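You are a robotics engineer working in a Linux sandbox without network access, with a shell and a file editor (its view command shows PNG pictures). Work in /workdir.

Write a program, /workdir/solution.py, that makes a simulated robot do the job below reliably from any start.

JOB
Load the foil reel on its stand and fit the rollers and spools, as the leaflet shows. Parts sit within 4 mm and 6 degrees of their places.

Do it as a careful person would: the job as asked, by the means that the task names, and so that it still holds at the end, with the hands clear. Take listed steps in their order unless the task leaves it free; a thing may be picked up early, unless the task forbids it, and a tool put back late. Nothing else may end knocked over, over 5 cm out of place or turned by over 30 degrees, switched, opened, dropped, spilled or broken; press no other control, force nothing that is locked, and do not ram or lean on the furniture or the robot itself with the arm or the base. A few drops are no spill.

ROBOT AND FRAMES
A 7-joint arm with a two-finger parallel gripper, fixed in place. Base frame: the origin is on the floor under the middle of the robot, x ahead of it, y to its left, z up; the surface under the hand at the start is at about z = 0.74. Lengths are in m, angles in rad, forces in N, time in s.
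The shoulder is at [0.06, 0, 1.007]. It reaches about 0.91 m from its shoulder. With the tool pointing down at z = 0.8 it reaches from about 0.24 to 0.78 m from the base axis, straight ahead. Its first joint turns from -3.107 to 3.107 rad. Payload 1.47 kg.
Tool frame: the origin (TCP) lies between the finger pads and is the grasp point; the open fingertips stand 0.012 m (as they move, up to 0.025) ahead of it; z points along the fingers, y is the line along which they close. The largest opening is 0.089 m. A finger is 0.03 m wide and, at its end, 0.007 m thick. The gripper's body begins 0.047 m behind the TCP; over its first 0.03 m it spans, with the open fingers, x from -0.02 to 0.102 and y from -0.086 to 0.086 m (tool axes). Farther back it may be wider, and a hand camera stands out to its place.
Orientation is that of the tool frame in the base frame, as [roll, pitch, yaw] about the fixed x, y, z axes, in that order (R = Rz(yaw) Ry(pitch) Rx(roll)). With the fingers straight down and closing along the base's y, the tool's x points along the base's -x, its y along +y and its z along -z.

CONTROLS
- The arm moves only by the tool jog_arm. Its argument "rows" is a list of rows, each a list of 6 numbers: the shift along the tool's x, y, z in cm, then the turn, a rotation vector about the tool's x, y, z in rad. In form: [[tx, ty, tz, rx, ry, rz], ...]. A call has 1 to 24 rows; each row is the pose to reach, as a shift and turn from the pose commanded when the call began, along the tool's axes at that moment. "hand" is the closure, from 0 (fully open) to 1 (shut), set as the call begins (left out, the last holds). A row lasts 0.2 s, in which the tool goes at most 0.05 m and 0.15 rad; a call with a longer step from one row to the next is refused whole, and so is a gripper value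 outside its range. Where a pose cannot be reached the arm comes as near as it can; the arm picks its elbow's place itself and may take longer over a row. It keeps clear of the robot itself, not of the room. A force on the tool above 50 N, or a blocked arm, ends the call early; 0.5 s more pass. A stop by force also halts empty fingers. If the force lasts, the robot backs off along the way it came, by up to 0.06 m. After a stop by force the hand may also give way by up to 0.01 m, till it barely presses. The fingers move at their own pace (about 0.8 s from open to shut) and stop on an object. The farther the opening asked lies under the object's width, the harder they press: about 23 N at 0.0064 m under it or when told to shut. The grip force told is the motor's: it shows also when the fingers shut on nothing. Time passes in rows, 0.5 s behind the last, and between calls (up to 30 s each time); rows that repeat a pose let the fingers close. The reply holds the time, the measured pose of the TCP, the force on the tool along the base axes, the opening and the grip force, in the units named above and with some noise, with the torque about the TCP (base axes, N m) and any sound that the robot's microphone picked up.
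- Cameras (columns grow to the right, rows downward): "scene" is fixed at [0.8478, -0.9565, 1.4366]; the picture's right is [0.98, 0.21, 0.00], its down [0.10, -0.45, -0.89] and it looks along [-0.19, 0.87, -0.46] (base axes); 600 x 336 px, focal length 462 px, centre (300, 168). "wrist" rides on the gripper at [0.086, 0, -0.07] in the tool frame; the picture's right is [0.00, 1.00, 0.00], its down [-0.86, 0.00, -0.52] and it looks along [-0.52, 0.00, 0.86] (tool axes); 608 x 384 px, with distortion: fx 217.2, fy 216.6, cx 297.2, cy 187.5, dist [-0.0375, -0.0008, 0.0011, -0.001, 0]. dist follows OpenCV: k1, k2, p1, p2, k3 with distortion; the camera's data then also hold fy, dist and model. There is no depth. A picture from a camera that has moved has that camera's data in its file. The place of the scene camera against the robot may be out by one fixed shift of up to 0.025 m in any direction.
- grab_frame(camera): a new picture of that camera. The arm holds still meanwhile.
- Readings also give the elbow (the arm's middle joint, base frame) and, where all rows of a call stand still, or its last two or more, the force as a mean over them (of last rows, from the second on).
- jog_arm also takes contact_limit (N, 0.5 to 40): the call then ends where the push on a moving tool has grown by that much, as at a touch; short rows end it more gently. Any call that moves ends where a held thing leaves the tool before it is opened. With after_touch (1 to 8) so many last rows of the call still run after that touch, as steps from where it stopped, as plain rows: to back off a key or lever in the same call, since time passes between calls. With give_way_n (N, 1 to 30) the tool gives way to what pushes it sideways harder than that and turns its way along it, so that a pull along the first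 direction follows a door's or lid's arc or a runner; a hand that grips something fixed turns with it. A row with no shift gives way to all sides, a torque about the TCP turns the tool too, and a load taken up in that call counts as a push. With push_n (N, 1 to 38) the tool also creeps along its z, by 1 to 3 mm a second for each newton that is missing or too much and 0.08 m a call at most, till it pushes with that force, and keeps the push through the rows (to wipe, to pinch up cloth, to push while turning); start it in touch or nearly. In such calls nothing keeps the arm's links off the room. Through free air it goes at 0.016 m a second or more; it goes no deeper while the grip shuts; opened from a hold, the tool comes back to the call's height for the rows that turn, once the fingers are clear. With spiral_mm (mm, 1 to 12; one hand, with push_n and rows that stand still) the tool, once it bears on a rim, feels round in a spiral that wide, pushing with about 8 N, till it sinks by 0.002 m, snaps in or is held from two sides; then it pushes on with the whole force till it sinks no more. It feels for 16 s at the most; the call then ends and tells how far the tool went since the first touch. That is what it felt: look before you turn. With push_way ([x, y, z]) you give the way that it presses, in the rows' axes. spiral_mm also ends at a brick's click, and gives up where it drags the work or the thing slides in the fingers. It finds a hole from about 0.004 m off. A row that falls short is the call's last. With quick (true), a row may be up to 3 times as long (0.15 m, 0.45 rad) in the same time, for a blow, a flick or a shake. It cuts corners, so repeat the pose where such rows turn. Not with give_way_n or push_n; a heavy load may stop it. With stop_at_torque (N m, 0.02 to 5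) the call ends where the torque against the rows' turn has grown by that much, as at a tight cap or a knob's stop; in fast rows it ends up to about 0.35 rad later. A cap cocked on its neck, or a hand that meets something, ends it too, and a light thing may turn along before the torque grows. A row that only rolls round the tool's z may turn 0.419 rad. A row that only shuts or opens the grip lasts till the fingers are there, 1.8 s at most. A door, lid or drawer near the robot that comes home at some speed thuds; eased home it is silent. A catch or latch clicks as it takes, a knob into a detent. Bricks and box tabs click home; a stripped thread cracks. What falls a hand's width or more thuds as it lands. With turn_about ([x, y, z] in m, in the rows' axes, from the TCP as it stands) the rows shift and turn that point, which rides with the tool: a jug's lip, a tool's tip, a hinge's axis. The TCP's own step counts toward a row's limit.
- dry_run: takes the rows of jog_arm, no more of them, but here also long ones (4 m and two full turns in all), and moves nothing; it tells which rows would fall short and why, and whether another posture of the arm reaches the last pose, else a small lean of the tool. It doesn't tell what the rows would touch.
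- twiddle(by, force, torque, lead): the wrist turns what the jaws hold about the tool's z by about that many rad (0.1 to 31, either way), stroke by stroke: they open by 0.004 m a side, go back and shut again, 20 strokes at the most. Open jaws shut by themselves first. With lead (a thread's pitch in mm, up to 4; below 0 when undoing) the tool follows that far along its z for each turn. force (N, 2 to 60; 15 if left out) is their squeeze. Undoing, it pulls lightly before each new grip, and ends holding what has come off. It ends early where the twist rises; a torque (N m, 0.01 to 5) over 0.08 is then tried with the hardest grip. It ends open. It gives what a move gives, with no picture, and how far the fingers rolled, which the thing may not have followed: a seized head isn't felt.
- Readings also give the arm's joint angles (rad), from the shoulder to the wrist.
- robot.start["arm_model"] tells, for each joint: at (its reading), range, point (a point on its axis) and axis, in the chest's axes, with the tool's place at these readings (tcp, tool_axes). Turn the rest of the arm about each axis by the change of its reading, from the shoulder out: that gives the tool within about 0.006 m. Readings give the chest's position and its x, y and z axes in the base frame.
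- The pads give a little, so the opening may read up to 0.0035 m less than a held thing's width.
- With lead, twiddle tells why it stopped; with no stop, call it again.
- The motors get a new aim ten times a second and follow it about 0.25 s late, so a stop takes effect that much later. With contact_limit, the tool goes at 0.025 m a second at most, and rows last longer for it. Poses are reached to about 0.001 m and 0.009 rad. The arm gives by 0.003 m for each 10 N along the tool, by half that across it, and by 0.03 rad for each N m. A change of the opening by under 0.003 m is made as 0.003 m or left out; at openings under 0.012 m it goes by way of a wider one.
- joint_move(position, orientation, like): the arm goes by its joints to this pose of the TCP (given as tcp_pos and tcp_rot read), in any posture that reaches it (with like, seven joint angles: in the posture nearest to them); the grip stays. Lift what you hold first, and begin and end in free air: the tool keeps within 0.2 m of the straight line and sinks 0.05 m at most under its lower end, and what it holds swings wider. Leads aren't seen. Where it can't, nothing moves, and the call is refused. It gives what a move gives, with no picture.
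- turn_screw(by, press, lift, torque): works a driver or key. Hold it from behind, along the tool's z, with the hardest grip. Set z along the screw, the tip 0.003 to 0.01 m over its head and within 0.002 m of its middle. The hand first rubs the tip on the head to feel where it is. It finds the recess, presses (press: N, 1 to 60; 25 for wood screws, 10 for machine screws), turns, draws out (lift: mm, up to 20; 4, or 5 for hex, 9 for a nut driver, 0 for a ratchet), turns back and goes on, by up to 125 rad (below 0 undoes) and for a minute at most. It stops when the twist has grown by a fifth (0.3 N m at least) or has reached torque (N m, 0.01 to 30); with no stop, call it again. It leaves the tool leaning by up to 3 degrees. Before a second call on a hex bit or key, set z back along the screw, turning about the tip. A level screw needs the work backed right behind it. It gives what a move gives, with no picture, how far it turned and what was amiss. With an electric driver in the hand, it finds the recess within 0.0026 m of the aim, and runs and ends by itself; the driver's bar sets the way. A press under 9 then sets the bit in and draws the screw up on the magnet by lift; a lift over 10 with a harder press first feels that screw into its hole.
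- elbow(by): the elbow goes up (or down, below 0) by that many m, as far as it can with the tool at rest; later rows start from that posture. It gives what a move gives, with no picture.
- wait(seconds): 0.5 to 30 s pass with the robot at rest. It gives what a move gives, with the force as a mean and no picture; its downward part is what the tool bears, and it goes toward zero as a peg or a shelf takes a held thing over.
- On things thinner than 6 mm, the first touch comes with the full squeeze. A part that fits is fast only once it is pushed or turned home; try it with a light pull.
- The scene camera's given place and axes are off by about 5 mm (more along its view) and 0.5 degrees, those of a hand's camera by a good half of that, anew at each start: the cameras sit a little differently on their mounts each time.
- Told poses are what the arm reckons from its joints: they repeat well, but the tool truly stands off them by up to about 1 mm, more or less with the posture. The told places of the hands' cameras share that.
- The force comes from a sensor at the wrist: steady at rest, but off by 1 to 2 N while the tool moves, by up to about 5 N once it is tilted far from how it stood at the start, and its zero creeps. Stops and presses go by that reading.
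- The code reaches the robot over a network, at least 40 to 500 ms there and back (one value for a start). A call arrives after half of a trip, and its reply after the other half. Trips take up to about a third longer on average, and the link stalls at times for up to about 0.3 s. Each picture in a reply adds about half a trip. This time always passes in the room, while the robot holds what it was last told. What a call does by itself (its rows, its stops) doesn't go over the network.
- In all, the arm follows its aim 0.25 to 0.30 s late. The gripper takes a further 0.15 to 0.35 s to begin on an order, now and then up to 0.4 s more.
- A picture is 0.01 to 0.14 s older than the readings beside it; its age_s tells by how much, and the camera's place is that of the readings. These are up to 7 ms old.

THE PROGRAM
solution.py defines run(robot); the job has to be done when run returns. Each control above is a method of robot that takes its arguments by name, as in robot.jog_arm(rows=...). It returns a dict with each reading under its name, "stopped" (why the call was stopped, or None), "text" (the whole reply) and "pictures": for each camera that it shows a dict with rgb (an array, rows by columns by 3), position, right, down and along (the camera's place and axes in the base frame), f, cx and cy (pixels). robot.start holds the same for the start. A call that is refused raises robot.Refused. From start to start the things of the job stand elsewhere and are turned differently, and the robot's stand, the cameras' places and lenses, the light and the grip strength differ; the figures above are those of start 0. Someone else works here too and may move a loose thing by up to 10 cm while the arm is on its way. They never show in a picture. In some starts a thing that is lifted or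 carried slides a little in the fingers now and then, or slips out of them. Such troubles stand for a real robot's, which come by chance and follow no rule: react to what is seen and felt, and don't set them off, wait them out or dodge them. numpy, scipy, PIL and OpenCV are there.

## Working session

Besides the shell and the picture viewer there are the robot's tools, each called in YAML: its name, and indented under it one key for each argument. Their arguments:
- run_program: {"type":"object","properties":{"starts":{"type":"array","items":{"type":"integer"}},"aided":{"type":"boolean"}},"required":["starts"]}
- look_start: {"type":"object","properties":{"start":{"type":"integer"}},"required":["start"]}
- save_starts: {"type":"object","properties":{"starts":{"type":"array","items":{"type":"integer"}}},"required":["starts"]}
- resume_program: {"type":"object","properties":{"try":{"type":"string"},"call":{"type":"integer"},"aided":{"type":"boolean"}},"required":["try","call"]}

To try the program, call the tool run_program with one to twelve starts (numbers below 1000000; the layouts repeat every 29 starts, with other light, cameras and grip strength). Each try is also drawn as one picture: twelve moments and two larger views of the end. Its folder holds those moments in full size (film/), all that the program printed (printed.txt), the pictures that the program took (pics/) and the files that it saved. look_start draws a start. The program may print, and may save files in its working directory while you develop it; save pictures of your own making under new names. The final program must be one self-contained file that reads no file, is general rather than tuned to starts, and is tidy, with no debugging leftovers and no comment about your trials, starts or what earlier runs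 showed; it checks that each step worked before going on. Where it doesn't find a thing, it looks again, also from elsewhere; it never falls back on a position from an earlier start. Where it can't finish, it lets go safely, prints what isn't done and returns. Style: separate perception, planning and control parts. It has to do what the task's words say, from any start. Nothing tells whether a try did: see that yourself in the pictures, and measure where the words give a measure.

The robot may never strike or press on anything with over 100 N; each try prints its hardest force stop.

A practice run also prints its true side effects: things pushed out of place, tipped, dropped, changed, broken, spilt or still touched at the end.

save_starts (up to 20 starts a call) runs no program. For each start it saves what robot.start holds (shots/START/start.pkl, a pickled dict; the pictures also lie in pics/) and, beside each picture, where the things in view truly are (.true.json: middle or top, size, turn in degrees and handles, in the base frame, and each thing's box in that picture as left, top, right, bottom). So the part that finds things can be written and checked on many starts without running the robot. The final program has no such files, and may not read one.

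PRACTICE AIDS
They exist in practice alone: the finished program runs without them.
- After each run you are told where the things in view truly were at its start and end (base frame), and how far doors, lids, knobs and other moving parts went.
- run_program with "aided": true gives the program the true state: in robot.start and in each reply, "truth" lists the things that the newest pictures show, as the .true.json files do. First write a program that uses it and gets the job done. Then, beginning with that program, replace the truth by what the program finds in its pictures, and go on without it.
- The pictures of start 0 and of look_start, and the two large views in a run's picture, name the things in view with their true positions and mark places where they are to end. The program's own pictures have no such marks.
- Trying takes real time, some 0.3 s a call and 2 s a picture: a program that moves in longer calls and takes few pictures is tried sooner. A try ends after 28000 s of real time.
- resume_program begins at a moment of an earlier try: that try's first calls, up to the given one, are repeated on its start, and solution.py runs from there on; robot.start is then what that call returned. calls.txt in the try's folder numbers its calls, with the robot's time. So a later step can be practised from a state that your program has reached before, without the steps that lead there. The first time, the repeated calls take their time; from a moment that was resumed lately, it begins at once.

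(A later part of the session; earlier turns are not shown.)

```bash
cd /workdir; cat src/e_control.py
```

```text
# =============================================================================
# Control
# =============================================================================

class Setback(Exception):
    """A step did not work; the part is tried again from a fresh look."""


class Arm:
    """The robot's controls, in mm and poses of the base frame."""

    MOST_ROWS = 24

    def __init__(self, robot):
        self.robot, self.reading = robot, robot.start

    @property
    def tool(self):
        return tool_pose(self.reading)

    @property
    def joints(self):
        return np.array(self.reading["joint angles"], float)

    @property
    def opening(self):
        return 1000 * self.reading["opening"]

    @property
    def force(self):
        return np.array(self.reading["ft_force"], float)

    def call(self, control, **arguments):
        """Uses one of the controls; tells whether the call ran to its end."""
        try:
            self.reading = control(**arguments)
        except self.robot.Refused as refusal:
            raise Setback(f"the robot refused a move ({refusal})") from refusal
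        return not self.reading["stopped"]

    def jog(self, poses, **options):
        """Goes through the poses, one to a row."""
        steps = [invert(self.tool) @ at for at in poses]
        rows = [[*map(float, step[:3, 3] / 10), *map(float, turn_vector(step))] for step in steps]
        return self.call(self.robot.jog_arm, rows=rows, **options)

    def glide(self, goal, stride, **options):
        """Goes straight to the goal, by stride mm a row; tells whether nothing stopped it."""
        while True:
            start = self.tool
            way = invert(start) @ goal
            count = int(max(np.linalg.norm(way[:3, 3]) / stride, np.linalg.norm(turn_vector(way)) / 0.04)) + 1
            if not self.jog([between(start, goal, (k + 1) / count) for k in range(min(count, self.MOST_ROWS))], **options):
                return False
            if count <= self.MOST_ROWS:
                return True
            if np.abs(self.tool - start).max() < min(stride, 0.3):
                return False

    def trace(self, poses):
        """Follows closely spaced poses at a gentle pace; tells whether nothing stopped it."""
        steps = [max(np.linalg.norm((b - a)[:3, 3]) / 20, angle_of(a, b) / 0.09) for a, b in zip(poses, poses[1:])]
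        progress = np.r_[0, np.cumsum(steps)]
        places = np.interp(np.linspace(0, progress[-1], int(progress[-1]) + 2)[1:], progress, np.arange(len(poses)))
        rows = [between(poses[int(k)], poses[min(int(k) + 1, len(poses) - 1)], k % 1) for k in places]
        return all(self.jog(rows[k:k + self.MOST_ROWS]) for k in range(0, len(rows), self.MOST_ROWS))

    def swing(self, goal, joints):
        """Goes by the joints to the goal, unless the robot declines; tells whether nothing stopped it."""
        orientation = Rotation.from_matrix(goal[:3, :3]).as_euler("xyz")
        with contextlib.suppress(Setback):
            return self.call(self.robot.joint_move, position=(goal[:3, 3] / 1000).tolist(),
                             orientation=orientation.tolist(), like=joints.tolist())
        return True

    def run_leg(self, poses, joints, gently):
        """Goes along the poses, briskly by the joints or gently in rows, and ends in the given posture."""
        if not gently and not self.swing(poses[-1], joints):
            return False
        if not is_close(self.tool, poses[-1], 4, 2) and not self.trace(poses):
            return False
        return np.abs(self.joints - joints).max() < 0.15 or self.swing(poses[-1], joints)  # rows let the elbow stray

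    def set_opening(self, opening):
        self.jog([self.tool], hand=float(np.clip(1 - opening / MAX_OPENING, 0, 1)))

    def pause(self):
        self.call(self.robot.wait, seconds=0.5)

    def view(self, opening=None):
        picture = self.robot.grab_frame(camera="wrist")["pictures"]["wrist"]
        return View(picture, self.tool, self.opening if opening is None else opening)


class Hand:
    """Moves about the board, looks, and takes and leaves parts; poses are in the board frame."""

    STIFFNESS = 6.7  # N for each mm that the arm gives sideways
    SHUT = 2.5  # the opening under which nothing is between the pads
    BRISK_LEG, GENTLE_LEG = (0.9, 0.9, 0.9, 1.2, 1.2, 1.2, 3.0), (0.6, 0.9, 0.9, 1.2, 0.6, 0.9, 1.0)  # turns of the joints

    def __init__(self, arm, scene, planner):
        self.arm, self.scene, self.planner = arm, scene, planner
        self.board = None                # the board's pose by the newest view
        self.part = self.grasp = None    # what the hand holds, and how

    # ----- moving

    @property
    def tool(self):
        return invert(self.board) @ self.arm.tool

    def cloud(self):
        cloud = hand_cloud(max(self.arm.opening, 19))
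        return np.vstack([cloud, apply(self.grasp.hold, self.part.kind.cloud)]) if self.part else cloud

    def mind_grip(self):
        """Notices a part that has left the fingers, and draws them clear of wherever it went."""
        if self.part and self.arm.opening < (self.SHUT if self.grasp.makeshift else 0.6 * self.grasp.width):
            part = self.part
            self.let_go(min(self.grasp.width + 4, MAX_OPENING))
            part.lose(part.pose)
            raise Setback("it slipped out of the fingers")

    def glide(self, tool, stride, limit):
        """Goes straight to a pose unless the push on the tool grows by the limit; tells whether it got there."""
        free = self.arm.glide(self.board @ tool, stride, **({"contact_limit": limit} if limit else {}))
        if self.part and not free:
            self.arm.pause()
        self.mind_grip()
        return free

    def step(self, tool):
        """A move of a few mm, to ease a push or to correct the aim."""
        self.glide(tool, 1.5, None)

    def travel(self, goal):
        """Goes to the goal through free air, if it can high enough to pass over things whose place is in doubt."""
        start, room = Move(self.tool, self.arm.joints), self.planner.room()
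        routes = (self.planner.route(start, goal, Load(self.cloud(), floor, self.grasp), room)
                  for floor in self.planner.floors(self.part))
        route = next(filter(None, routes), None)
        if route is None:
            raise Setback("there is no free way there")
        out, corners, entry = route
        done = out is start or self.glide(out.tool, 5, 12)
        for postures in self.planner.legs(corners, self.GENTLE_LEG if self.part else self.BRISK_LEG):
            done = done and self.arm.run_leg(self.planner.kinematics.forward(postures)[0], postures[-1], bool(self.part))
        if done and not is_close(self.tool, entry.tool, 1.5, 1):
            done = is_close(self.tool, entry.tool, 25, 10) and self.glide(entry.tool, 3, 8)
        if not (done and (entry is goal or self.glide(goal.tool, 5, 8))):
            self.arm.pause()
            self.mind_grip()
            raise Setback("the arm was stopped on its way")

    def back_off(self, aside=(0, 0, 0)):
        """Draws the open fingers clear of what they are round."""
        goal = shift(aside) @ self.tool @ shift(0, 0, -self.planner.STAND_OFF)
        return any(self.glide(goal, 4, limit) for limit in (8, 12, 16))

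    # ----- looking

    def look(self):
        self.mind_grip()
        held = [(self.part.kind, self.grasp.hold)] if self.part else []
        view = self.scene.register(self.arm.view(self.arm.opening + (1 if self.part else 0)), held)
        self.board = view.board
        return view

    def views_of(self, *sights, look=None, enough=np.inf):
        """Views from those of the sights (target, azimuth, dip, distance) that the arm can get to."""
        views = []
        for sight in sights:
            move = len(views) < enough and self.planner.lookout(*sight, self.arm.joints, self.cloud())
            if move:
                with contextlib.suppress(Setback):
                    self.travel(move)
                    views.append((look or self.look)())
        return views

    # ----- taking and leaving a part

    def close_in(self, part, move, views):
        """Comes up to the part, looks at it closely and goes on to the move; gives the pose aimed at."""
        def short_of(distance):
            return part.pose @ invert(expected) @ move.tool @ shift(0, 0, -distance)

        expected, stand_off = part.pose, self.planner.STAND_OFF
        self.arm.set_opening(move.gape)
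        try:
            self.travel(self.planner.near(move, shift(-stand_off * move.tool[:3, 2])))
        except Setback:
            self.planner.shun(move)
            raise
        part.pose = self.scene.close_check(part, self.look(), views)
        if part.pose is None:
            part.lose(expected)
            raise Setback("it is not where it was")
        if np.abs(apply(part.pose, part.kind.cloud) - apply(expected, part.kind.cloud)).max() > 4:
            raise Setback("it has moved")
        self.glide(short_of(stand_off - 4), 3, 6)
        if not (self.glide(short_of(12), 3, 6) and self.glide(short_of(0), 1.5, 5)):
            if np.linalg.norm((self.tool - short_of(0))[:3, 3]) > 2:
                self.back_off()
                self.planner.shun(move)
                raise Setback("the fingers touched something")
            self.step(self.tool @ shift(0, 0, -0.7))
        return short_of(0)

    def pick(self, part, grasp, take, views):
        aimed = self.close_in(part, take, views)
        if grasp.makeshift:
            self.glide(shift(-1.5 * Z) @ self.tool, 0.5, 3)
        self.arm.set_opening(0)
        self.arm.pause()
        width = self.arm.opening + 0.7
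        if width < self.SHUT + 1 if grasp.makeshift else abs(width - grasp.width) > 3.5:
            self.arm.set_opening(take.gape)
            self.back_off()
            self.planner.shun(take)
            raise Setback("the fingers did not close on it")
        miss = invert(self.tool) @ aimed  # the pads centre the part and square it, but leave the rest of the miss
        hold = shift(miss[:3, 3] * [1, 0, 1]) @ turn(turn_vector(miss) * Y) @ grasp.hold
        self.part, self.grasp = part, Grasp(hold, grasp.width, top=grasp.top, makeshift=grasp.makeshift)
        part.pose = None

    def lift(self, carry):
        gripped = self.tool
        for corner in carry:
            any(self.glide(corner @ gripped, 3, limit) for limit in (15, 20))

    def let_go(self, gape, aside=(0, 0, 0)):
        self.part.pose = self.tool @ self.grasp.hold
        self.part = self.grasp = None
        self.arm.set_opening(gape)
        self.back_off(aside)

    def aim(self, leave, goals, corner):
        """Brings the held part to a corner of its path to a goal, by how it shows in the hand; gives the move onto the goal."""
        part, grasp = self.part, self.grasp
        for _ in range(4):
            start = self.planner.near(leave, corner)
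            if self.planner.is_straight_run(self.tool, self.arm.joints, start, self.cloud()):
                self.glide(start.tool, 5, 8)
            else:
                self.travel(start)
            before = apply(grasp.hold, part.kind.cloud)
            hold = self.scene.fit_held(part, grasp.hold, self.look())
            if hold is None:
                raise Setback("it does not show in the hand as it should")
            grasp.hold = hold
            leave = self.planner.leaving(part, grasp, goals, leave.carry, leave)
            if leave is None:
                raise Setback("it lies badly in the hand")
            if np.abs(apply(hold, part.kind.cloud) - before).max() < 2.5 and angle_of(self.tool, corner @ leave.tool) < 0.3:
                return leave
        raise Setback("it does not keep still in the hand")

    def put_down(self, leave, goal):
        """Lowers the held part at the goal until it bears on the board, and lets it go."""
        above = self.planner.UP[0]
        self.travel(self.planner.near(leave, above))
        if not self.grasp.makeshift:
            with contextlib.suppress(Setback):
                leave = self.aim(leave, [goal], above)
        if self.part:
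            if self.glide(above @ leave.tool, 3, 6) and self.glide(shift(3 * Z) @ leave.tool, 2, 5):
                self.glide(shift(-9 * Z) @ leave.tool, 0.5, 2.5)
            part = self.part
            self.let_go(leave.gape)
            part.pose = at_rest(part.kind, part.pose)

    def empty(self):
        """Sets down what the hand still holds."""
        part = self.part
        for places in self.planner.resting_places(part, self.tool[:3, 3]) if part else ():
            goals = [goal for place in places for goal in self.planner.both_ways(place, part.kind.reversible)]
            leave = self.planner.leaving(part, self.grasp, goals, self.planner.UP)
            if leave is not None:
                with contextlib.suppress(Setback):
                    self.put_down(leave, leave.tool @ self.grasp.hold)
            if self.part is None:
                return
        if self.part:
            with contextlib.suppress(Setback):
                self.travel(self.planner.over_free_spot(part, self.tool, self.arm.joints))
            with contextlib.suppress(Setback):
                self.glide(shift(-300 * Z) @ self.tool, 2, 4)
                self.let_go(min(self.grasp.width + 10, MAX_OPENING))

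    # ----- seating a part

    def insert(self, home):
        """Runs the held part along its way until the tool is at home; tells whether the part may be let go."""
        def place():
            offset = self.tool[:3, 3] - home[:3, 3]
            return -offset @ way, offset - (offset @ way) * way

        part = self.part
        way, pressed = part.way, part.threaded and not part.short
        beyond = 4 if pressed else 0 if part.short else 1
        self.arm.pause()
        tare, (left, _) = self.arm.force, place()
        centre, hunt, rim, shove, stalls = np.zeros(3), None, np.inf, 12, 0
        for _ in range(28):
            entering = left > part.run - 36
            slow = entering or left < 12
            to = max(left - (14 if part.threaded else 7), -beyond) if slow else max(left - 45, 8)
            limit = shove if part.threaded and not entering else 6
            free = self.glide(shift(centre - to * way) @ home, 0.6 if slow else 2.5, limit)
            push, (left, beside) = (self.arm.force - tare) @ self.board[:3, :3], place()
            note("insert", left=left, free=free, push=push, beside=beside)
            resistance, blocked = -push @ way, not free or -push @ way > limit
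            stalls += blocked and left < 15
            near = 2.2 if part.threaded else 6.5  # a part that goes downwards slides the last bit by itself
            if (blocked and left < near) or (left < 2.2 and to == -beyond) or (left < 0.4 and not pressed) or (stalls > 3 and part.threaded):
                self.step(shift(-max(resistance, 0) / self.STIFFNESS * way) @ self.tool)
                return True
            sideways = push + resistance * way
            if np.linalg.norm(sideways) > (4 if blocked else 1.5):
                centre = beside + sideways / self.STIFFNESS
            elif blocked:
                if left < rim - 3:
                    hunt, rim = HoleHunt(centre, way, (home @ self.planner.kinematics.camera)[:3, 2]), left
                centre = hunt.after_miss(beside)
            if blocked:
                shove = min(shove + 3, 18)
                self.step(shift(-1.5 * way) @ self.tool)
                self.step(shift(centre - (left + 4) * way) @ home)
                left, _ = place()
        any(self.glide(shift(centre - part.run * way) @ home, 2.5, limit) for limit in (15, 20, 25))
        return False

    def seat(self, leave, engaged):
        """Takes the held part to its seat, by way of its lead-in unless it is on the last run already, and lets it go."""
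        part = self.part
        goals = self.planner.both_ways(part.goal, part.kind.reversible)
        inner, outer = part.lead_in[0], part.lead_in[1:]
        home = False
        if engaged:
            goal = part.home_from(self.tool @ self.grasp.hold) @ self.tool
            self.glide(shift(((self.tool - goal)[:3, 3] @ part.way) * part.way) @ goal, 1, 10)
            home = self.insert(goal)
        for corner in () if engaged else outer:
            leave = self.aim(leave, goals, corner)
            self.glide(inner @ leave.tool, 5, 8)
        try:
            for _ in range(3):
                if not home:
                    leave = self.aim(leave, goals, inner)
                    self.step(inner @ leave.tool)
                    home = self.insert(leave.tool)
            if not home:
                raise Setback("it would not go in")
        except Setback:
            if self.part:
                self.planner.shun(leave)
                for corner in outer:
                    self.glide(corner @ leave.tool, 5, 15)
            raise
        self.let_go(leave.gape, -2 * part.way * part.threaded)
```

```bash
cd /workdir; cat src/f_job.py
```

```text
# =============================================================================
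# The job
# =============================================================================

class Job:
    """Finds the stand and the parts, fits them in their order and checks the result."""

    TRIES = 10
    STAND_MIDDLE = np.array([-20.0, 10.0, 30.0])

    def __init__(self, robot):
        self.robot, self.scene = robot, Scene()
        self.planner = Planner(Kinematics(robot.start), self.scene)
        self.hand = Hand(Arm(robot), self.scene, self.planner)

    # ----- finding things

    def stand_views(self):
        """Views that may show the stand: the one at the start, then from above where the scene camera suggests."""
        yield View(self.robot.start["pictures"]["wrist"], tool_pose(self.robot.start))
        for azimuth, dip in ((90, 80), (180, 60), (0, 60)):
            for _, board in guess_boards(View(self.robot.grab_frame(camera="scene")["pictures"]["scene"]))[:2]:
                self.scene.board = self.hand.board = board
                yield from self.hand.views_of((self.STAND_MIDDLE, azimuth, dip, 350), look=self.hand.arm.view)

    def survey(self):
        """Finds the board and the camera's mount, then the parts."""
        scene, hand = self.scene, self.hand
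        for part in scene.parts:
            part.pose = part.cradle
        for view in self.stand_views():
            if scene.find_board(view):
                hand.board = scene.board
                sights = [(self.STAND_MIDDLE, azimuth, dip, 220) for azimuth, dip in ((180, 42), (270, 82), (90, 50), (0, 45))]
                views = [view] + hand.views_of(*sights, look=hand.arm.view)
                if len(views) > 3 and scene.calibrate(views):
                    break
        else:
            hand.board = None
            raise Setback("the stand was not found")
        hand.board = scene.board
        views += hand.views_of(((290, 10, 0), 30, 70, 270), ((330, 10, 0), 200, 65, 270))
        for part in scene.parts:
            if part.cradle is not None:
                part.pose = scene.check(part, part.cradle, views, spreads_of(2, 2))
                part.lost_at = part.cradle[:3, 3] * [1, 1, 0]
        scene.seek_missing(views[::-1])
        for part in scene.parts:
            if part.pose is None:
                with contextlib.suppress(Setback):
                    self.find(part)

    def find(self, part):
        """Looks for a part round where it went missing, then all over the work, from more and more sides."""
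        spots = [(x, 0, 0) for x in (330, -330, 0)]
        if part.lost_at is not None:
            spots = [part.lost_at] + sorted(spots, key=lambda spot: np.linalg.norm(spot - part.lost_at))
        for sides in (((30, 70), (200, 65)), ((100, 50), (290, 65))):
            for spot in spots:
                self.scene.update(self.hand.views_of(*[(spot, azimuth, dip, 280) for azimuth, dip in sides]))
                if part.pose is not None:
                    return
        raise Setback("it was not found")

    def locate(self, part):
        """Makes sure, from some way off, where the part and its neighbours lie now; gives the views taken."""
        for _ in range(3):
            if part.pose is None:
                self.find(part)
            views = self.hand.views_of(*self.planner.sights(part), enough=1 if part.cradled else 2)
            self.scene.update(views, but=part)
            if not any(self.scene.in_sight(part, part.pose, view) > 0.4 for view in views):
                return []
            expected = part.pose
            part.pose = self.scene.measure(part, views)
            if part.pose is not None:
                return views
            part.lose(expected)
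            self.scene.seek_missing(views)
        raise Setback("it is not where it seemed to be")

    def confirm(self, part):
        """Sees where a part has come to rest after it was let go at its seat."""
        expected, views = part.pose, [self.hand.look()]
        part.pose = self.scene.check(part, expected, views, spreads_of(2, 2))
        for azimuth, dip in ((150, 55), (60, 55)):
            if not part.seated:
                part.pose = expected
                views += self.hand.views_of((expected[:3, 3], azimuth, dip, 140 + part.kind.body.reach))
                part.pose = self.scene.check(part, expected, views[-1:], spreads_of(3, 3))
        if part.pose is None:
            part.lose(expected)
            self.scene.seek_missing(views)

    def inspect(self):
        """Measures every part on the stand anew, and leaves the hand well above it."""
        views = self.hand.views_of(*[(self.STAND_MIDDLE + (0, 0, 25), azimuth, dip, 240)
                                     for azimuth, dip in ((150, 50), (40, 50), (90, 75))])
        for part in self.scene.parts:
            if any(self.scene.in_sight(part, part.seat, view) > 0.3 for view in views):
                part.pose = self.scene.check(part, part.pose, views, spreads_of(3, 3))
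                if part.pose is None:
                    part.lose(part.seat)

    # ----- fitting the parts

    def attempt(self, part):
        """Takes the part to its seat or, where no grasp allows that, to a place from which one does."""
        views = self.locate(part)
        if part.seated:
            return
        engaged, straight = part.engaged, self.planner.plan(part)
        plan = (straight or self.planner.relocation(part, grasps_of(part.kind))
                or self.planner.relocation(part, self.planner.pinches(part)))
        if plan is None:
            part.lose(part.pose)
            raise Setback("no grasp reaches it")
        grasp, take, leave = plan
        self.hand.pick(part, grasp, take, views)
        if not (straight and engaged):
            self.hand.lift(take.carry)
        if straight:
            self.hand.seat(leave, engaged)
            self.confirm(part)
        else:
            self.hand.put_down(leave, leave.tool @ grasp.hold)

    def fit(self, part):
        for _ in range(self.TRIES):
            if part.seated:
                return
            try:
                self.attempt(part)
            except Setback as trouble:
                print(f"{part.kind.name}: {trouble}.")
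                self.hand.empty()
        if not part.seated:
            raise Setback(f"the {part.kind.name} could not be fitted")

    def run(self):
        try:
            self.survey()
            for _ in range(3):
                for part in self.scene.parts:
                    self.fit(part)
                self.inspect()
                if all(part.seated for part in self.scene.parts):
                    break
        except Setback as trouble:
            print(f"Stopped: {trouble}.")
            if self.hand.board is not None:
                self.hand.views_of((self.STAND_MIDDLE, 90, 75, 300), look=self.hand.arm.pause)
        missing = [part.kind.name for part in self.scene.parts if not part.seated]
        print("Not done: " + ", ".join(missing) + "." if missing else "All parts are in their places.")


def run(robot):
    Job(robot).run()
```

```bash
cd /workdir; cat src/a_geometry.py src/b_models.py
```

```text
"""Loads the foil reel on its stand and fits the rollers and spools.

Lengths are in mm and poses are 4 x 4 matrices, except where the robot is called.
The board frame has x along the shaft (towards its free end), y from the spool
posts towards the shaft and z up; its origin lies under the middle of the board.
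"""
import contextlib
import copy
import functools
import itertools

import cv2
import numpy as np
from scipy import ndimage
from scipy.spatial.transform import Rotation

# =============================================================================
# Geometry
# =============================================================================

X, Y, Z = np.eye(3)
rad = np.radians


def unit(v):
    v = np.asarray(v, float)
    return v / np.maximum(np.linalg.norm(v, axis=-1, keepdims=True), 1e-12)


def pose(rotation=None, position=(0, 0, 0)):
    T = np.eye(4)
    if rotation is not None:
        T[:3, :3] = rotation
    T[:3, 3] = position
    return T


def shift(*offset):
    return pose(None, np.ravel(offset))


def turn(vector):
    return pose(cv2.Rodrigues(np.asarray(vector, float))[0])


def turn_vector(T):
    return Rotation.from_matrix(T[:3, :3]).as_rotvec()


def invert(T):
    return pose(T[:3, :3].T, -T[:3, :3].T @ T[:3, 3])


def apply(T, points):
    return np.asarray(points, float) @ T[:3, :3].T + T[:3, 3]


def nudge(six):
    """The pose made of a shift (first three) and a rotation vector (last three)."""
    return shift(six[:3]) @ turn(six[3:])


def frame(position, z, x=None):
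    """A pose with the given z axis whose x axis is as near to x as can be."""
    z = unit(z)
    if x is None or abs(unit(x) @ z) > 0.999:
        x = np.eye(3)[np.argmin(np.abs(z))]
    y = unit(np.cross(z, x))
    return pose(np.column_stack([np.cross(y, z), y, z]), position)


def angle_between(a, b):
    return float(np.arccos(np.clip(unit(a) @ unit(b), -1, 1)))


def angle_of(A, B):
    """The angle by which one pose is turned against the other."""
    return float(np.linalg.norm(turn_vector(invert(A) @ B)))


def is_close(A, B, distance, degrees):
    return np.linalg.norm((A - B)[:3, 3]) < distance and angle_of(A, B) < rad(degrees)


def heading(azimuth, dip):
    return np.array([np.cos(rad(dip)) * np.cos(rad(azimuth)), np.cos(rad(dip)) * np.sin(rad(azimuth)), -np.sin(rad(dip))])


def between(A, B, share):
    T = A @ turn(share * turn_vector(invert(A) @ B))
    T[:3, 3] = A[:3, 3] + share * (B[:3, 3] - A[:3, 3])
    return T


def tool_pose(reading):
    return pose(Rotation.from_euler("xyz", reading["tcp_rot"]).as_matrix(), 1000 * np.array(reading["tcp_pos"]))


def segment_samples(a, b, spacing):
    count = max(1, int(round(np.linalg.norm(b - a) / spacing)))
    share = (np.arange(count)[:, None] + 0.5) / count
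    return a + share * (b - a), np.tile(unit(b - a), (count, 1))


class Lathe:
    """A solid of revolution about its z axis, from a list of (z, radius)."""

    def __init__(self, profile, bore=0.0, at=None):
        self.profile = np.array(profile, float)
        self.bore = bore
        self.at = np.eye(4) if at is None else at
        self.back = invert(self.at)
        self.bands = [(z0, r0, z1, r1) for (z0, r0), (z1, r1)
                      in zip(self.profile, self.profile[1:]) if z1 > z0]
        low, high = self.profile[[0, -1], 0]
        self.middle = apply(self.at, [0, 0, (low + high) / 2])
        radius = self.profile[:, 1].max()
        self.reach = np.hypot((high - low) / 2, radius)
        self.corners = apply(self.at, list(itertools.product((-radius, radius), (-radius, radius), (low, high))))

    def edges(self, eye, spacing):
        """Points and tangents along the rims and along the outline seen from eye."""
        eye = apply(self.back, eye)
        rims = list(self.profile)
        if self.bore:
            rims += [(self.profile[0, 0], self.bore), (self.profile[-1, 0], self.bore)]
        pieces = []
        for z, r in rims:
            a = np.linspace(0, 2 * np.pi, max(12, int(2 * np.pi * r / spacing)), endpoint=False)
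            ring = np.column_stack([np.cos(a), np.sin(a), 0 * a])
            pieces.append((r * ring + z * Z, np.cross(Z, ring)))
        for z0, r0, z1, r1 in self.bands:
            cosine = (r0 + (r1 - r0) * (eye[2] - z0) / (z1 - z0)) / max(np.hypot(*eye[:2]), 1e-6)
            if abs(cosine) < 1 and z1 - z0 > 2:
                for a in np.arctan2(eye[1], eye[0]) + np.arccos(cosine) * np.array([-1, 1]):
                    out = np.array([np.cos(a), np.sin(a), 0])
                    pieces.append(segment_samples(r0 * out + z0 * Z, r1 * out + z1 * Z, spacing))
        points, tangents = (np.vstack(part) for part in zip(*pieces))
        return apply(self.at, points), tangents @ self.at[:3, :3].T

    def hides(self, eye, points, skin=0.2):
        start = apply(self.back, points)
        way = apply(self.back, eye) - start
        rise = np.where(np.abs(way[:, 2]) < 1e-9, 1e-9, way[:, 2])
        hidden = np.zeros(len(start), bool)
        for z0, r0, z1, r1 in self.bands:
            slope = (r1 - r0) / (z1 - z0)
            t0, t1 = (z0 + skin / 4 - start[:, 2]) / rise, (z1 - skin / 4 - start[:, 2]) / rise
            enter, leave = np.maximum(np.minimum(t0, t1), 0), np.minimum(np.maximum(t0, t1), 1)
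            r, dr = r0 - skin + slope * (start[:, 2] - z0), slope * rise
            a = way[:, 0] ** 2 + way[:, 1] ** 2 - dr ** 2
            b = start[:, 0] * way[:, 0] + start[:, 1] * way[:, 1] - r * dr
            c = start[:, 0] ** 2 + start[:, 1] ** 2 - r ** 2
            for t in (enter, leave, np.clip(-b / np.maximum(a, 1e-9), enter, leave)):
                hidden |= (enter < leave) & (a * t * t + 2 * b * t + c < 0)
        return hidden

    def distance(self, points):
        local = apply(self.back, points)
        z, rho = local[..., 2], np.hypot(local[..., 0], local[..., 1])
        nearest = np.inf
        for z0, r0, z1, r1 in self.bands:
            across = rho - np.interp(z, [z0, z1], [r0, r1])
            if self.bore:
                across = np.maximum(across, self.bore - rho)
            along = np.maximum(z0 - z, z - z1)
            outside = np.hypot(np.maximum(across, 0), np.maximum(along, 0))
            nearest = np.minimum(nearest, outside + np.minimum(np.maximum(across, along), 0))
        return nearest

    def hulls(self):
        """Sets of points whose convex hulls make up the solid."""
        ring = np.array([(np.cos(a), np.sin(a), 0) for a in np.arange(16) * np.pi / 8])
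        return [apply(self.at, np.vstack([r0 * ring + z0 * Z, r1 * ring + z1 * Z])) for z0, r0, z1, r1 in self.bands]

    def surface(self, spacing):
        outline = np.vstack([[self.profile[0, 0], self.bore], self.profile, [self.profile[-1, 0], self.bore]])
        points = []
        for a, b in zip(outline, outline[1:]):
            for z, r in np.linspace(a, b, int(np.linalg.norm(b - a) / spacing) + 1, endpoint=False):
                angles = np.linspace(0, 2 * np.pi, max(6, int(2 * np.pi * r / spacing)), endpoint=False)
                points.append(np.column_stack([r * np.cos(angles), r * np.sin(angles), z + 0 * angles]))
        return apply(self.at, np.vstack(points))


class Prism:
    """A convex polygon in its xy plane, drawn out from z = low to z = high."""

    def __init__(self, polygon, low, high, at=None):
        self.polygon = np.array(polygon, float)
        self.low, self.high = low, high
        self.at = np.eye(4) if at is None else at
        self.back = invert(self.at)
        sides = np.roll(self.polygon, -1, 0) - self.polygon
        normals = unit(sides[:, ::-1] * [1, -1])
        normals *= np.sign(np.sum(normals * (self.polygon - self.polygon.mean(0)), 1))[:, None]
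        self.normals = np.vstack([np.column_stack([normals, np.zeros(len(normals))]), -Z, Z])
        self.offsets = np.r_[np.sum(normals * self.polygon, 1), -low, high]
        self.floor, self.roof = (np.column_stack([self.polygon, np.full(len(normals), z)]) for z in (low, high))
        self.corners = apply(self.at, np.vstack([self.floor, self.roof]))
        self.middle = self.corners.mean(0)
        self.reach = np.linalg.norm(self.corners - self.middle, axis=1).max()

    def edges(self, eye, spacing):
        ends = list(zip(self.roof, np.roll(self.roof, -1, 0)))
        if self.high > self.low:
            ends += list(zip(self.floor, np.roll(self.floor, -1, 0))) + list(zip(self.floor, self.roof))
        points, tangents = (np.vstack(part) for part in zip(*(segment_samples(a, b, spacing) for a, b in ends)))
        return apply(self.at, points), tangents @ self.at[:3, :3].T

    def hides(self, eye, points, skin=0.2):
        start = apply(self.back, points)
        gap = self.offsets - skin - start @ self.normals.T
        rate = (apply(self.back, eye) - start) @ self.normals.T
        t = gap / np.where(np.abs(rate) < 1e-9, 1e-9, rate)
        enter = np.where(rate < -1e-9, t, 0).max(1)
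        leave = np.where(rate < -1e-9, 1, t).min(1)
        return np.maximum(enter, 0) < np.minimum(leave, 1)

    def distance(self, points):
        gaps = apply(self.back, points) @ self.normals.T - self.offsets
        across, along = gaps[..., :-2].max(-1), gaps[..., -2:].max(-1)
        return np.hypot(np.maximum(across, 0), np.maximum(along, 0)) + np.minimum(np.maximum(across, along), 0)

    @property
    def hulls(self):
        return [self.corners]

    def surface(self, spacing):
        def steps(a, b):
            return np.linspace(a, b, int(np.ceil(np.linalg.norm(np.subtract(b, a)) / spacing)) + 1)
        rim = np.vstack([steps(a, b)[:-1] for a, b in zip(self.polygon, np.roll(self.polygon, -1, 0))])
        low, high = self.polygon.min(0), self.polygon.max(0)
        grid = np.array(list(itertools.product(steps(low[0], high[0]), steps(low[1], high[1]))))
        grid = grid[(grid @ self.normals[:-2, :2].T - self.offsets[:-2]).max(1) < -spacing / 3]
        layers = [(rim, z) for z in steps(self.low, self.high)] + [(grid, self.low), (grid, self.high)]
        return apply(self.at, np.vstack([np.column_stack([flat, np.full(len(flat), z)]) for flat, z in layers]))


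def box(x0, x1, y0, y1, z0, z1):
    return Prism([(x0, y0), (x1, y0), (x1, y1), (x0, y1)], z0, z1)


ALONG_X = frame([0, 0, 0], X, Y)  # turns a solid's z into x, and its xy plane into the yz plane


# =============================================================================
# Models of the stand, the parts and the hand
# =============================================================================

TABLE_Z, PLATE_Z = -12.0, 12.0
BOARD_LEVEL = 740 - TABLE_Z  # the board's rough height over the floor
SEARCH_MIDDLE, SEARCH_HALF = np.array([20.0, 10.0]), np.array([580.0, 240.0])
BOARD_HALF = np.array([440.0, 175.0])
SHAFT_Y, SHAFT_Z, SHAFT_ROOT, SHAFT_TIP = 80.3, 95.0, -115.3, 80.4
PIN_HOLE = np.array([64.5, SHAFT_Y, SHAFT_Z + 6.8])
FEED_X, FEED_HALF = -31.5, 58.6
FORK_Y, FORK_Z = (-9.8, -54.9), 35.6
POST_Y, POST_TOP = -95.0, 46.0


def on_shaft(x, facing=1):
    return frame([x, SHAFT_Y, SHAFT_Z], facing * X, Z)


def stand_solids():
    plate = Prism([(-123, -111.7), (83, -111.7), (94.6, -100.2), (94.6, 120.6), (83, 132.1),
                   (-123, 132.1), (-134.6, 120.6), (-134.6, -100.2)], 0, PLATE_Z)
    flank = [(47.6, PLATE_Z), (31.9, 114.4), (15.1, 128.7)]
    upright = Prism([(SHAFT_Y + y, z) for y, z in flank] + [(SHAFT_Y - y, z) for y, z in flank[::-1]],
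                    -128.6, -115.8, ALONG_X)
    solids = [plate, upright, box(FEED_X - 35.1, FEED_X + 35.1, -105, -87, PLATE_Z, PLATE_Z),
              Lathe([(SHAFT_ROOT, 10), (58.7, 10)], at=on_shaft(0)),
              box(58.7, 70.3, SHAFT_Y - 6.8, SHAFT_Y + 6.8, SHAFT_Z - 6.8, SHAFT_Z + 6.8),
              Lathe([(0, 2.9)], at=shift(PIN_HOLE)),
              Lathe([(70.3, 10), (76.2, 10), (SHAFT_TIP, 5.8)], at=on_shaft(0))]
    tooth = [(4.4, FORK_Z), (11.9, FORK_Z), (11.9, 51.7), (7, 51.7), (4.4, 47.8)]
    for x in (FEED_X - FEED_HALF, FEED_X + FEED_HALF):
        solids.append(box(x - 2.8, x + 2.8, -71.8, 7, PLATE_Z, FORK_Z))
        solids.append(Lathe([(PLATE_Z, 3.9), (POST_TOP - 1.1, 3.9), (POST_TOP, 2.8)], at=shift(x, POST_Y, 0)))
        for fork, side in itertools.product(FORK_Y, (-1, 1)):
            solids.append(Prism([(fork + side * y, z) for y, z in tooth], x - 2.8, x + 2.8, ALONG_X))
    return solids


def holder_solids():
    """The pin's block and the spools' pegs on the board."""
    return [box(160.2, 180, -109.8, -90, 0, 25.8), Lathe([(0, 3)], at=shift(170.1, -99.9, 25.8)),
            Lathe([(0, 3.5), (12.8, 3.5)], at=shift(330.3, 60.3, 0)),
            Lathe([(0, 3.5), (12.8, 3.5)], at=shift(390.3, 60.3, 0))]


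def cradle_solids():
    """Rough outlines of the wooden chocks that the larger parts wait in."""
    return [box(-198, -174, -116, -88, 0, 14), box(-190, -182, -127, -77, 0, 8),
            box(-345, -315, -70, -39, 0, 4), box(-345, -315, -135, -104, 0, 4), box(246, 264, -120, -80, 0, 6),
            box(-241, -187, 48, 92, 0, 18), box(-232, -222, 30, 110, 0, 12),
            box(322, 376, -107, -63, 0, 18), box(357, 367, -125, -45, 0, 12), box(-393, -297, 22, 113, 0, 12)]


STAND, HOLDERS, CRADLES = stand_solids(), holder_solids(), cradle_solids()
BOARD = box(-BOARD_HALF[0], BOARD_HALF[0], -BOARD_HALF[1], BOARD_HALF[1], TABLE_Z, 0)
BOARD_RIM = box(-BOARD_HALF[0], BOARD_HALF[0], -BOARD_HALF[1], BOARD_HALF[1], -1.2, -1.2)
TABLE = box(-1500, 1500, -1200, 900, -200, TABLE_Z)
KEEP_OUT = [Prism([(180, TABLE_Z), (365, 265), (700, 265), (700, TABLE_Z)], -800, 700, ALONG_X),
            box(-1000, -470, -60, 700, TABLE_Z, 45)]  # the leaflet behind the board, the tray beside it


class Kind:
    """A sort of part: its shape, where it may be gripped, and how it comes to rest.

    sections are (from z, to z, radius) of the stretches that the pads may hold;
    rests are (tilt of the part's z from upright, height of its middle), those to set it down in first;
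    balance is the z of its centre of mass; tinted is the profile of its coloured portion, if that is not all of it;
    apparent is the profile that its edges show from some way off, if that is not the true one.
    """

    def __init__(self, name, profile, bore, sections, rests, reversible, balance=0.0, tinted=None, apparent=None):
        self.name, self.profile, self.apparent, self.bore = name, profile, apparent or profile, bore
        self.sections, self.rests, self.reversible, self.balance = sections, rests, reversible, balance
        self.body, self.tinted = Lathe(profile, bore), Lathe(tinted or profile, bore)
        self.radius = self.body.profile[:, 1].max()
        self.half_length = self.body.profile[-1, 0]
        self.cloud = self.body.surface(max(3.0, self.radius / 6))
        self.skin = self.tinted.surface(max(2.0, self.radius / 12))
        if reversible and tinted:
            self.skin = np.vstack([self.skin, self.skin * [1, 1, -1]])

    def solid(self, at):
        return Lathe(self.profile, self.bore, at)

    def image(self, at):
        return Lathe(self.apparent, self.bore, at)

    def attitudes(self):
        """Poses that point its axis every way, each with whether it rests like that on a flat top."""
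        resting = [tilt for tilt, _ in self.rests]
        most = 90 if self.reversible and self is not REEL else 180
        tilts = resting + [tilt for tilt in range(0, most + 1, 15) if min(abs(tilt - rest) for rest in resting) > 7]
        counts = [max(1, round((36 if tilt in resting else 24) * np.sin(rad(tilt)))) for tilt in tilts]
        return [(turn(2 * np.pi * k / count * Z) @ turn(rad(tilt) * Y), tilt in resting)
                for tilt, count in zip(tilts, counts) for k in range(count // 2 if tilt == most == 90 else count)]


def mirrored(half):
    return [(-z, r) for z, r in half[::-1]] + half


CORK = Kind("cork brake disc", mirrored([(3.1, 30), (4, 29.2)]), 10.3, [(-3.2, 3.2, 30)],
            [(90, 30), (0, 4)], True)
CONE = Kind("core cone", [(-36.5, 18), (-14.5, 18), (-14.5, 54), (-9.5, 54), (-9.5, 37.3), (25.6, 37.3), (36.5, 30.9)],
            11.4, [(-9.5, 25.6, 37.3), (-36.5, -14.5, 18)], [(180, 36.5), (0, 36.5), (116, 44.4), (31, 40.5), (90, 54)],
            False, 5.0)
REEL = Kind("foil reel", mirrored([(48, 60)]), 38, [], [(0, 48), (90, 60)], True, tinted=[(47.9, 60), (48, 60)])
COLLAR = Kind("brass collar", mirrored([(7.1, 19), (8, 18.2)]), 10.2, [(-7.2, 7.2, 19)], [(90, 19), (0, 8)], True)
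PIN_HEAD = [(-27, 7), (-24.6, 9), (-12.1, 9)]
PIN = Kind("lock pin", PIN_HEAD + [(-12.1, 3.9), (3.2, 3.9), (3.2, 2.2), (26.9, 2.2)], 0,
           [(-25, -12.5, 9)], [(90, 9), (99, 7), (0, 27)], False, -12.0, PIN_HEAD,
           PIN_HEAD + [(-12.1, 2.15), (3.2, 2.15), (3.2, 1.2), (26.9, 1.2)])  # the bright streak along its polished shank
ROLLER = Kind("guide roller", mirrored([(53.4, 11), (53.4, 4), (65.6, 4)]), 0, [(-53, 53, 11)], [(90, 11)], True)
SPOOL = Kind("edge spool", mirrored([(12.8, 9.6), (12.8, 12.7), (15, 12.7)]), 4.4, [(-15, 15, 12.9)],
             [(0, 15), (90, 12.9)], True)


class Part:
    """One part of the job: its seat, the straight run that leads there, and what is known of it.

    A part whose seat leaves the fingers little room is let go short of it, for the next one to press home.
    """

    def __init__(self, kind, seat, way, run, cradle=None, short=0.0):
        self.kind, self.seat, self.way, self.run, self.short = kind, seat, way, run, short
        self.goal = shift(-short * way) @ seat
        self.lead_in = [shift(-run * way)]  # the corners of the path to the goal, as moves away from it
        self.threaded = abs(way @ X) > 0.5
        self.cradle = cradle  # where the board has a cradle for it: the first place to look
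        self.pose = None      # as last seen; None while it is in the hand or not yet found
        self.lost_at = None   # where it went missing

    def solid(self):
        return self.kind.solid(self.pose)

    def lose(self, at):
        self.pose, self.lost_at = None, at[:3, 3] * [1, 1, 0]

    def errors(self, at):
        """How far a pose lies before the seat and beside the way to it, and by how many degrees it leans."""
        offset = self.seat[:3, 3] - at[:3, 3]
        lean = np.degrees(angle_between(at[:3, 2], self.seat[:3, 2]))
        return (offset @ self.way, np.linalg.norm(np.cross(offset, self.way)),
                min(lean, 180 - lean) if self.kind.reversible else lean)

    def home_from(self, at):
        """The least move that takes it from a pose near its run to its goal."""
        axis = self.goal[:3, 2] * np.sign(self.goal[:3, 2] @ at[:3, 2])
        return frame(self.goal[:3, 3], axis, at[:3, 0]) @ invert(at)

    @property
    def seated(self):
        if self.pose is None:
            return False
        before, beside, lean = self.errors(self.pose)
        return np.hypot(before, beside) < 3.2 + self.short and lean < 5.5 and (self.kind is not COLLAR or before < 1.4)

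    @property
    def cradled(self):
        return self.cradle is not None and np.linalg.norm((self.pose - self.cradle)[:3, 3]) < 5

    @property
    def engaged(self):
        """Whether it sits somewhere on its way to the seat."""
        before, beside, lean = self.errors(self.pose)
        return -5 < before < self.run - 10 and beside < 5 and lean < 10 and self.kind is not ROLLER


def job_parts():
    """The parts in the leaflet's order."""
    def threaded(kind, x, cradle, facing=1, short=0.0):
        run = SHAFT_TIP + 10 + kind.half_length - x - short
        return Part(kind, on_shaft(x, facing), -X, run, frame(cradle, facing * X, Z), short)

    parts = [threaded(CORK, -111.3, (-186.2, -101.8, 30), short=1.8), threaded(CONE, -70.8, (-215.5, 70.2, 54)),
             threaded(REEL, -32.3, (-344.6, 66.8, 60)), threaded(CONE, 6.2, (350.6, -85, 54), -1),
             threaded(COLLAR, 50.7, (255.1, -99.7, 19)), Part(PIN, frame(PIN_HOLE + 3.2 * Z, -Z, X), -Z, 33)]
    reel, mouth = parts[2], shift(parts[2].goal[:3, 3] - REEL.half_length * X)
    reel.run = 58  # its wide core takes the shaft at a slant, which spares the arm's reach
    reel.lead_in = [shift(reel.run * X), shift(186, -8, 0) @ mouth @ turn(-rad(18) * Z) @ invert(mouth)]
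    for fork, cradle in zip(FORK_Y, (-54.2, -119.3)):
        parts.append(Part(ROLLER, frame([FEED_X, fork, FORK_Z + 4], X, Z), -Z, 26, frame([-330.3, cradle, 11], X, Z)))
    for side in (-1, 1):
        parts.append(Part(SPOOL, shift(FEED_X + side * FEED_HALF, POST_Y, PLATE_Z + 15), -Z, 41))
    return parts


MAX_OPENING, PAD_HALF, PAD_LENGTH, LINK = 89.0, 15.0, 37.0, 55.0


def link_angle(opening):
    return np.arcsin((opening / 2 - 9) / LINK)


def tip_ahead(opening):
    """How far the fingertips stand ahead of the TCP."""
    return LINK * np.cos(link_angle(opening)) - 30


def hull_of_discs(centres, radius):
    angles = np.arange(8) * np.pi / 4
    ring = radius * np.column_stack([np.cos(angles), np.sin(angles)])
    return cv2.convexHull((np.array(centres)[:, None] + ring).reshape(-1, 2).astype(np.float32))[:, 0]


def finger_solids(opening):
    """The pad, its backing and the links of both fingers, in the tool frame."""
    tip = np.array([opening / 2, tip_ahead(opening)])
    swing = link_angle(opening) + rad(22)

    def finger(*corners):
        return tip + np.array(corners) * [1, -1]

    knuckle = [(35, -91), np.array([35, -91]) + 49.6 * np.array([np.sin(swing), np.cos(swing)]), finger((26, 61))[0]]
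    pieces = [(finger((0, 0), (7, 0), (7, 39), (0, 39)), PAD_HALF),
              (finger((7, 7), (14.5, 7), (14.5, 42), (7, 42)), 9),
              (finger((4, 40), (15, 39), (33, 56), (33, 66), (22, 69), (4, 52)), 13),
              (hull_of_discs([(20, -76), finger((11, 46))[0]], 6.5), 14), (hull_of_discs(knuckle, 7.5), 7)]
    return [Prism(polygon * [side, 1], -half, half, ALONG_X) for polygon, half in pieces for side in (-1, 1)]


ACROSS_Y = frame([0, 0, 0], -Y, X)  # turns a solid's xy plane into the xz plane
HOUSING = Prism([(-20, -47), (22, -47), (25, -77), (38, -150), (-38, -150), (-23, -77)], -52, 52, ACROSS_Y)
FITTINGS = [box(-57, -25, -22, 22, -122, -78),
            Prism([(30, -126), (30, -112), (74, -75), (97, -61), (112, -85), (89, -100)], -15, 15, ACROSS_Y)]


@functools.lru_cache(maxsize=None)
def _hand_cloud(opening):
    fingers = [solid.surface(3.5 if k < 4 else 6) for k, solid in enumerate(finger_solids(opening))]
    return np.vstack(fingers + [solid.surface(11) for solid in [HOUSING] + FITTINGS])


def hand_cloud(opening):
    """Points on the hand's surface, in the tool frame."""
    return _hand_cloud(int(round(opening)))
```

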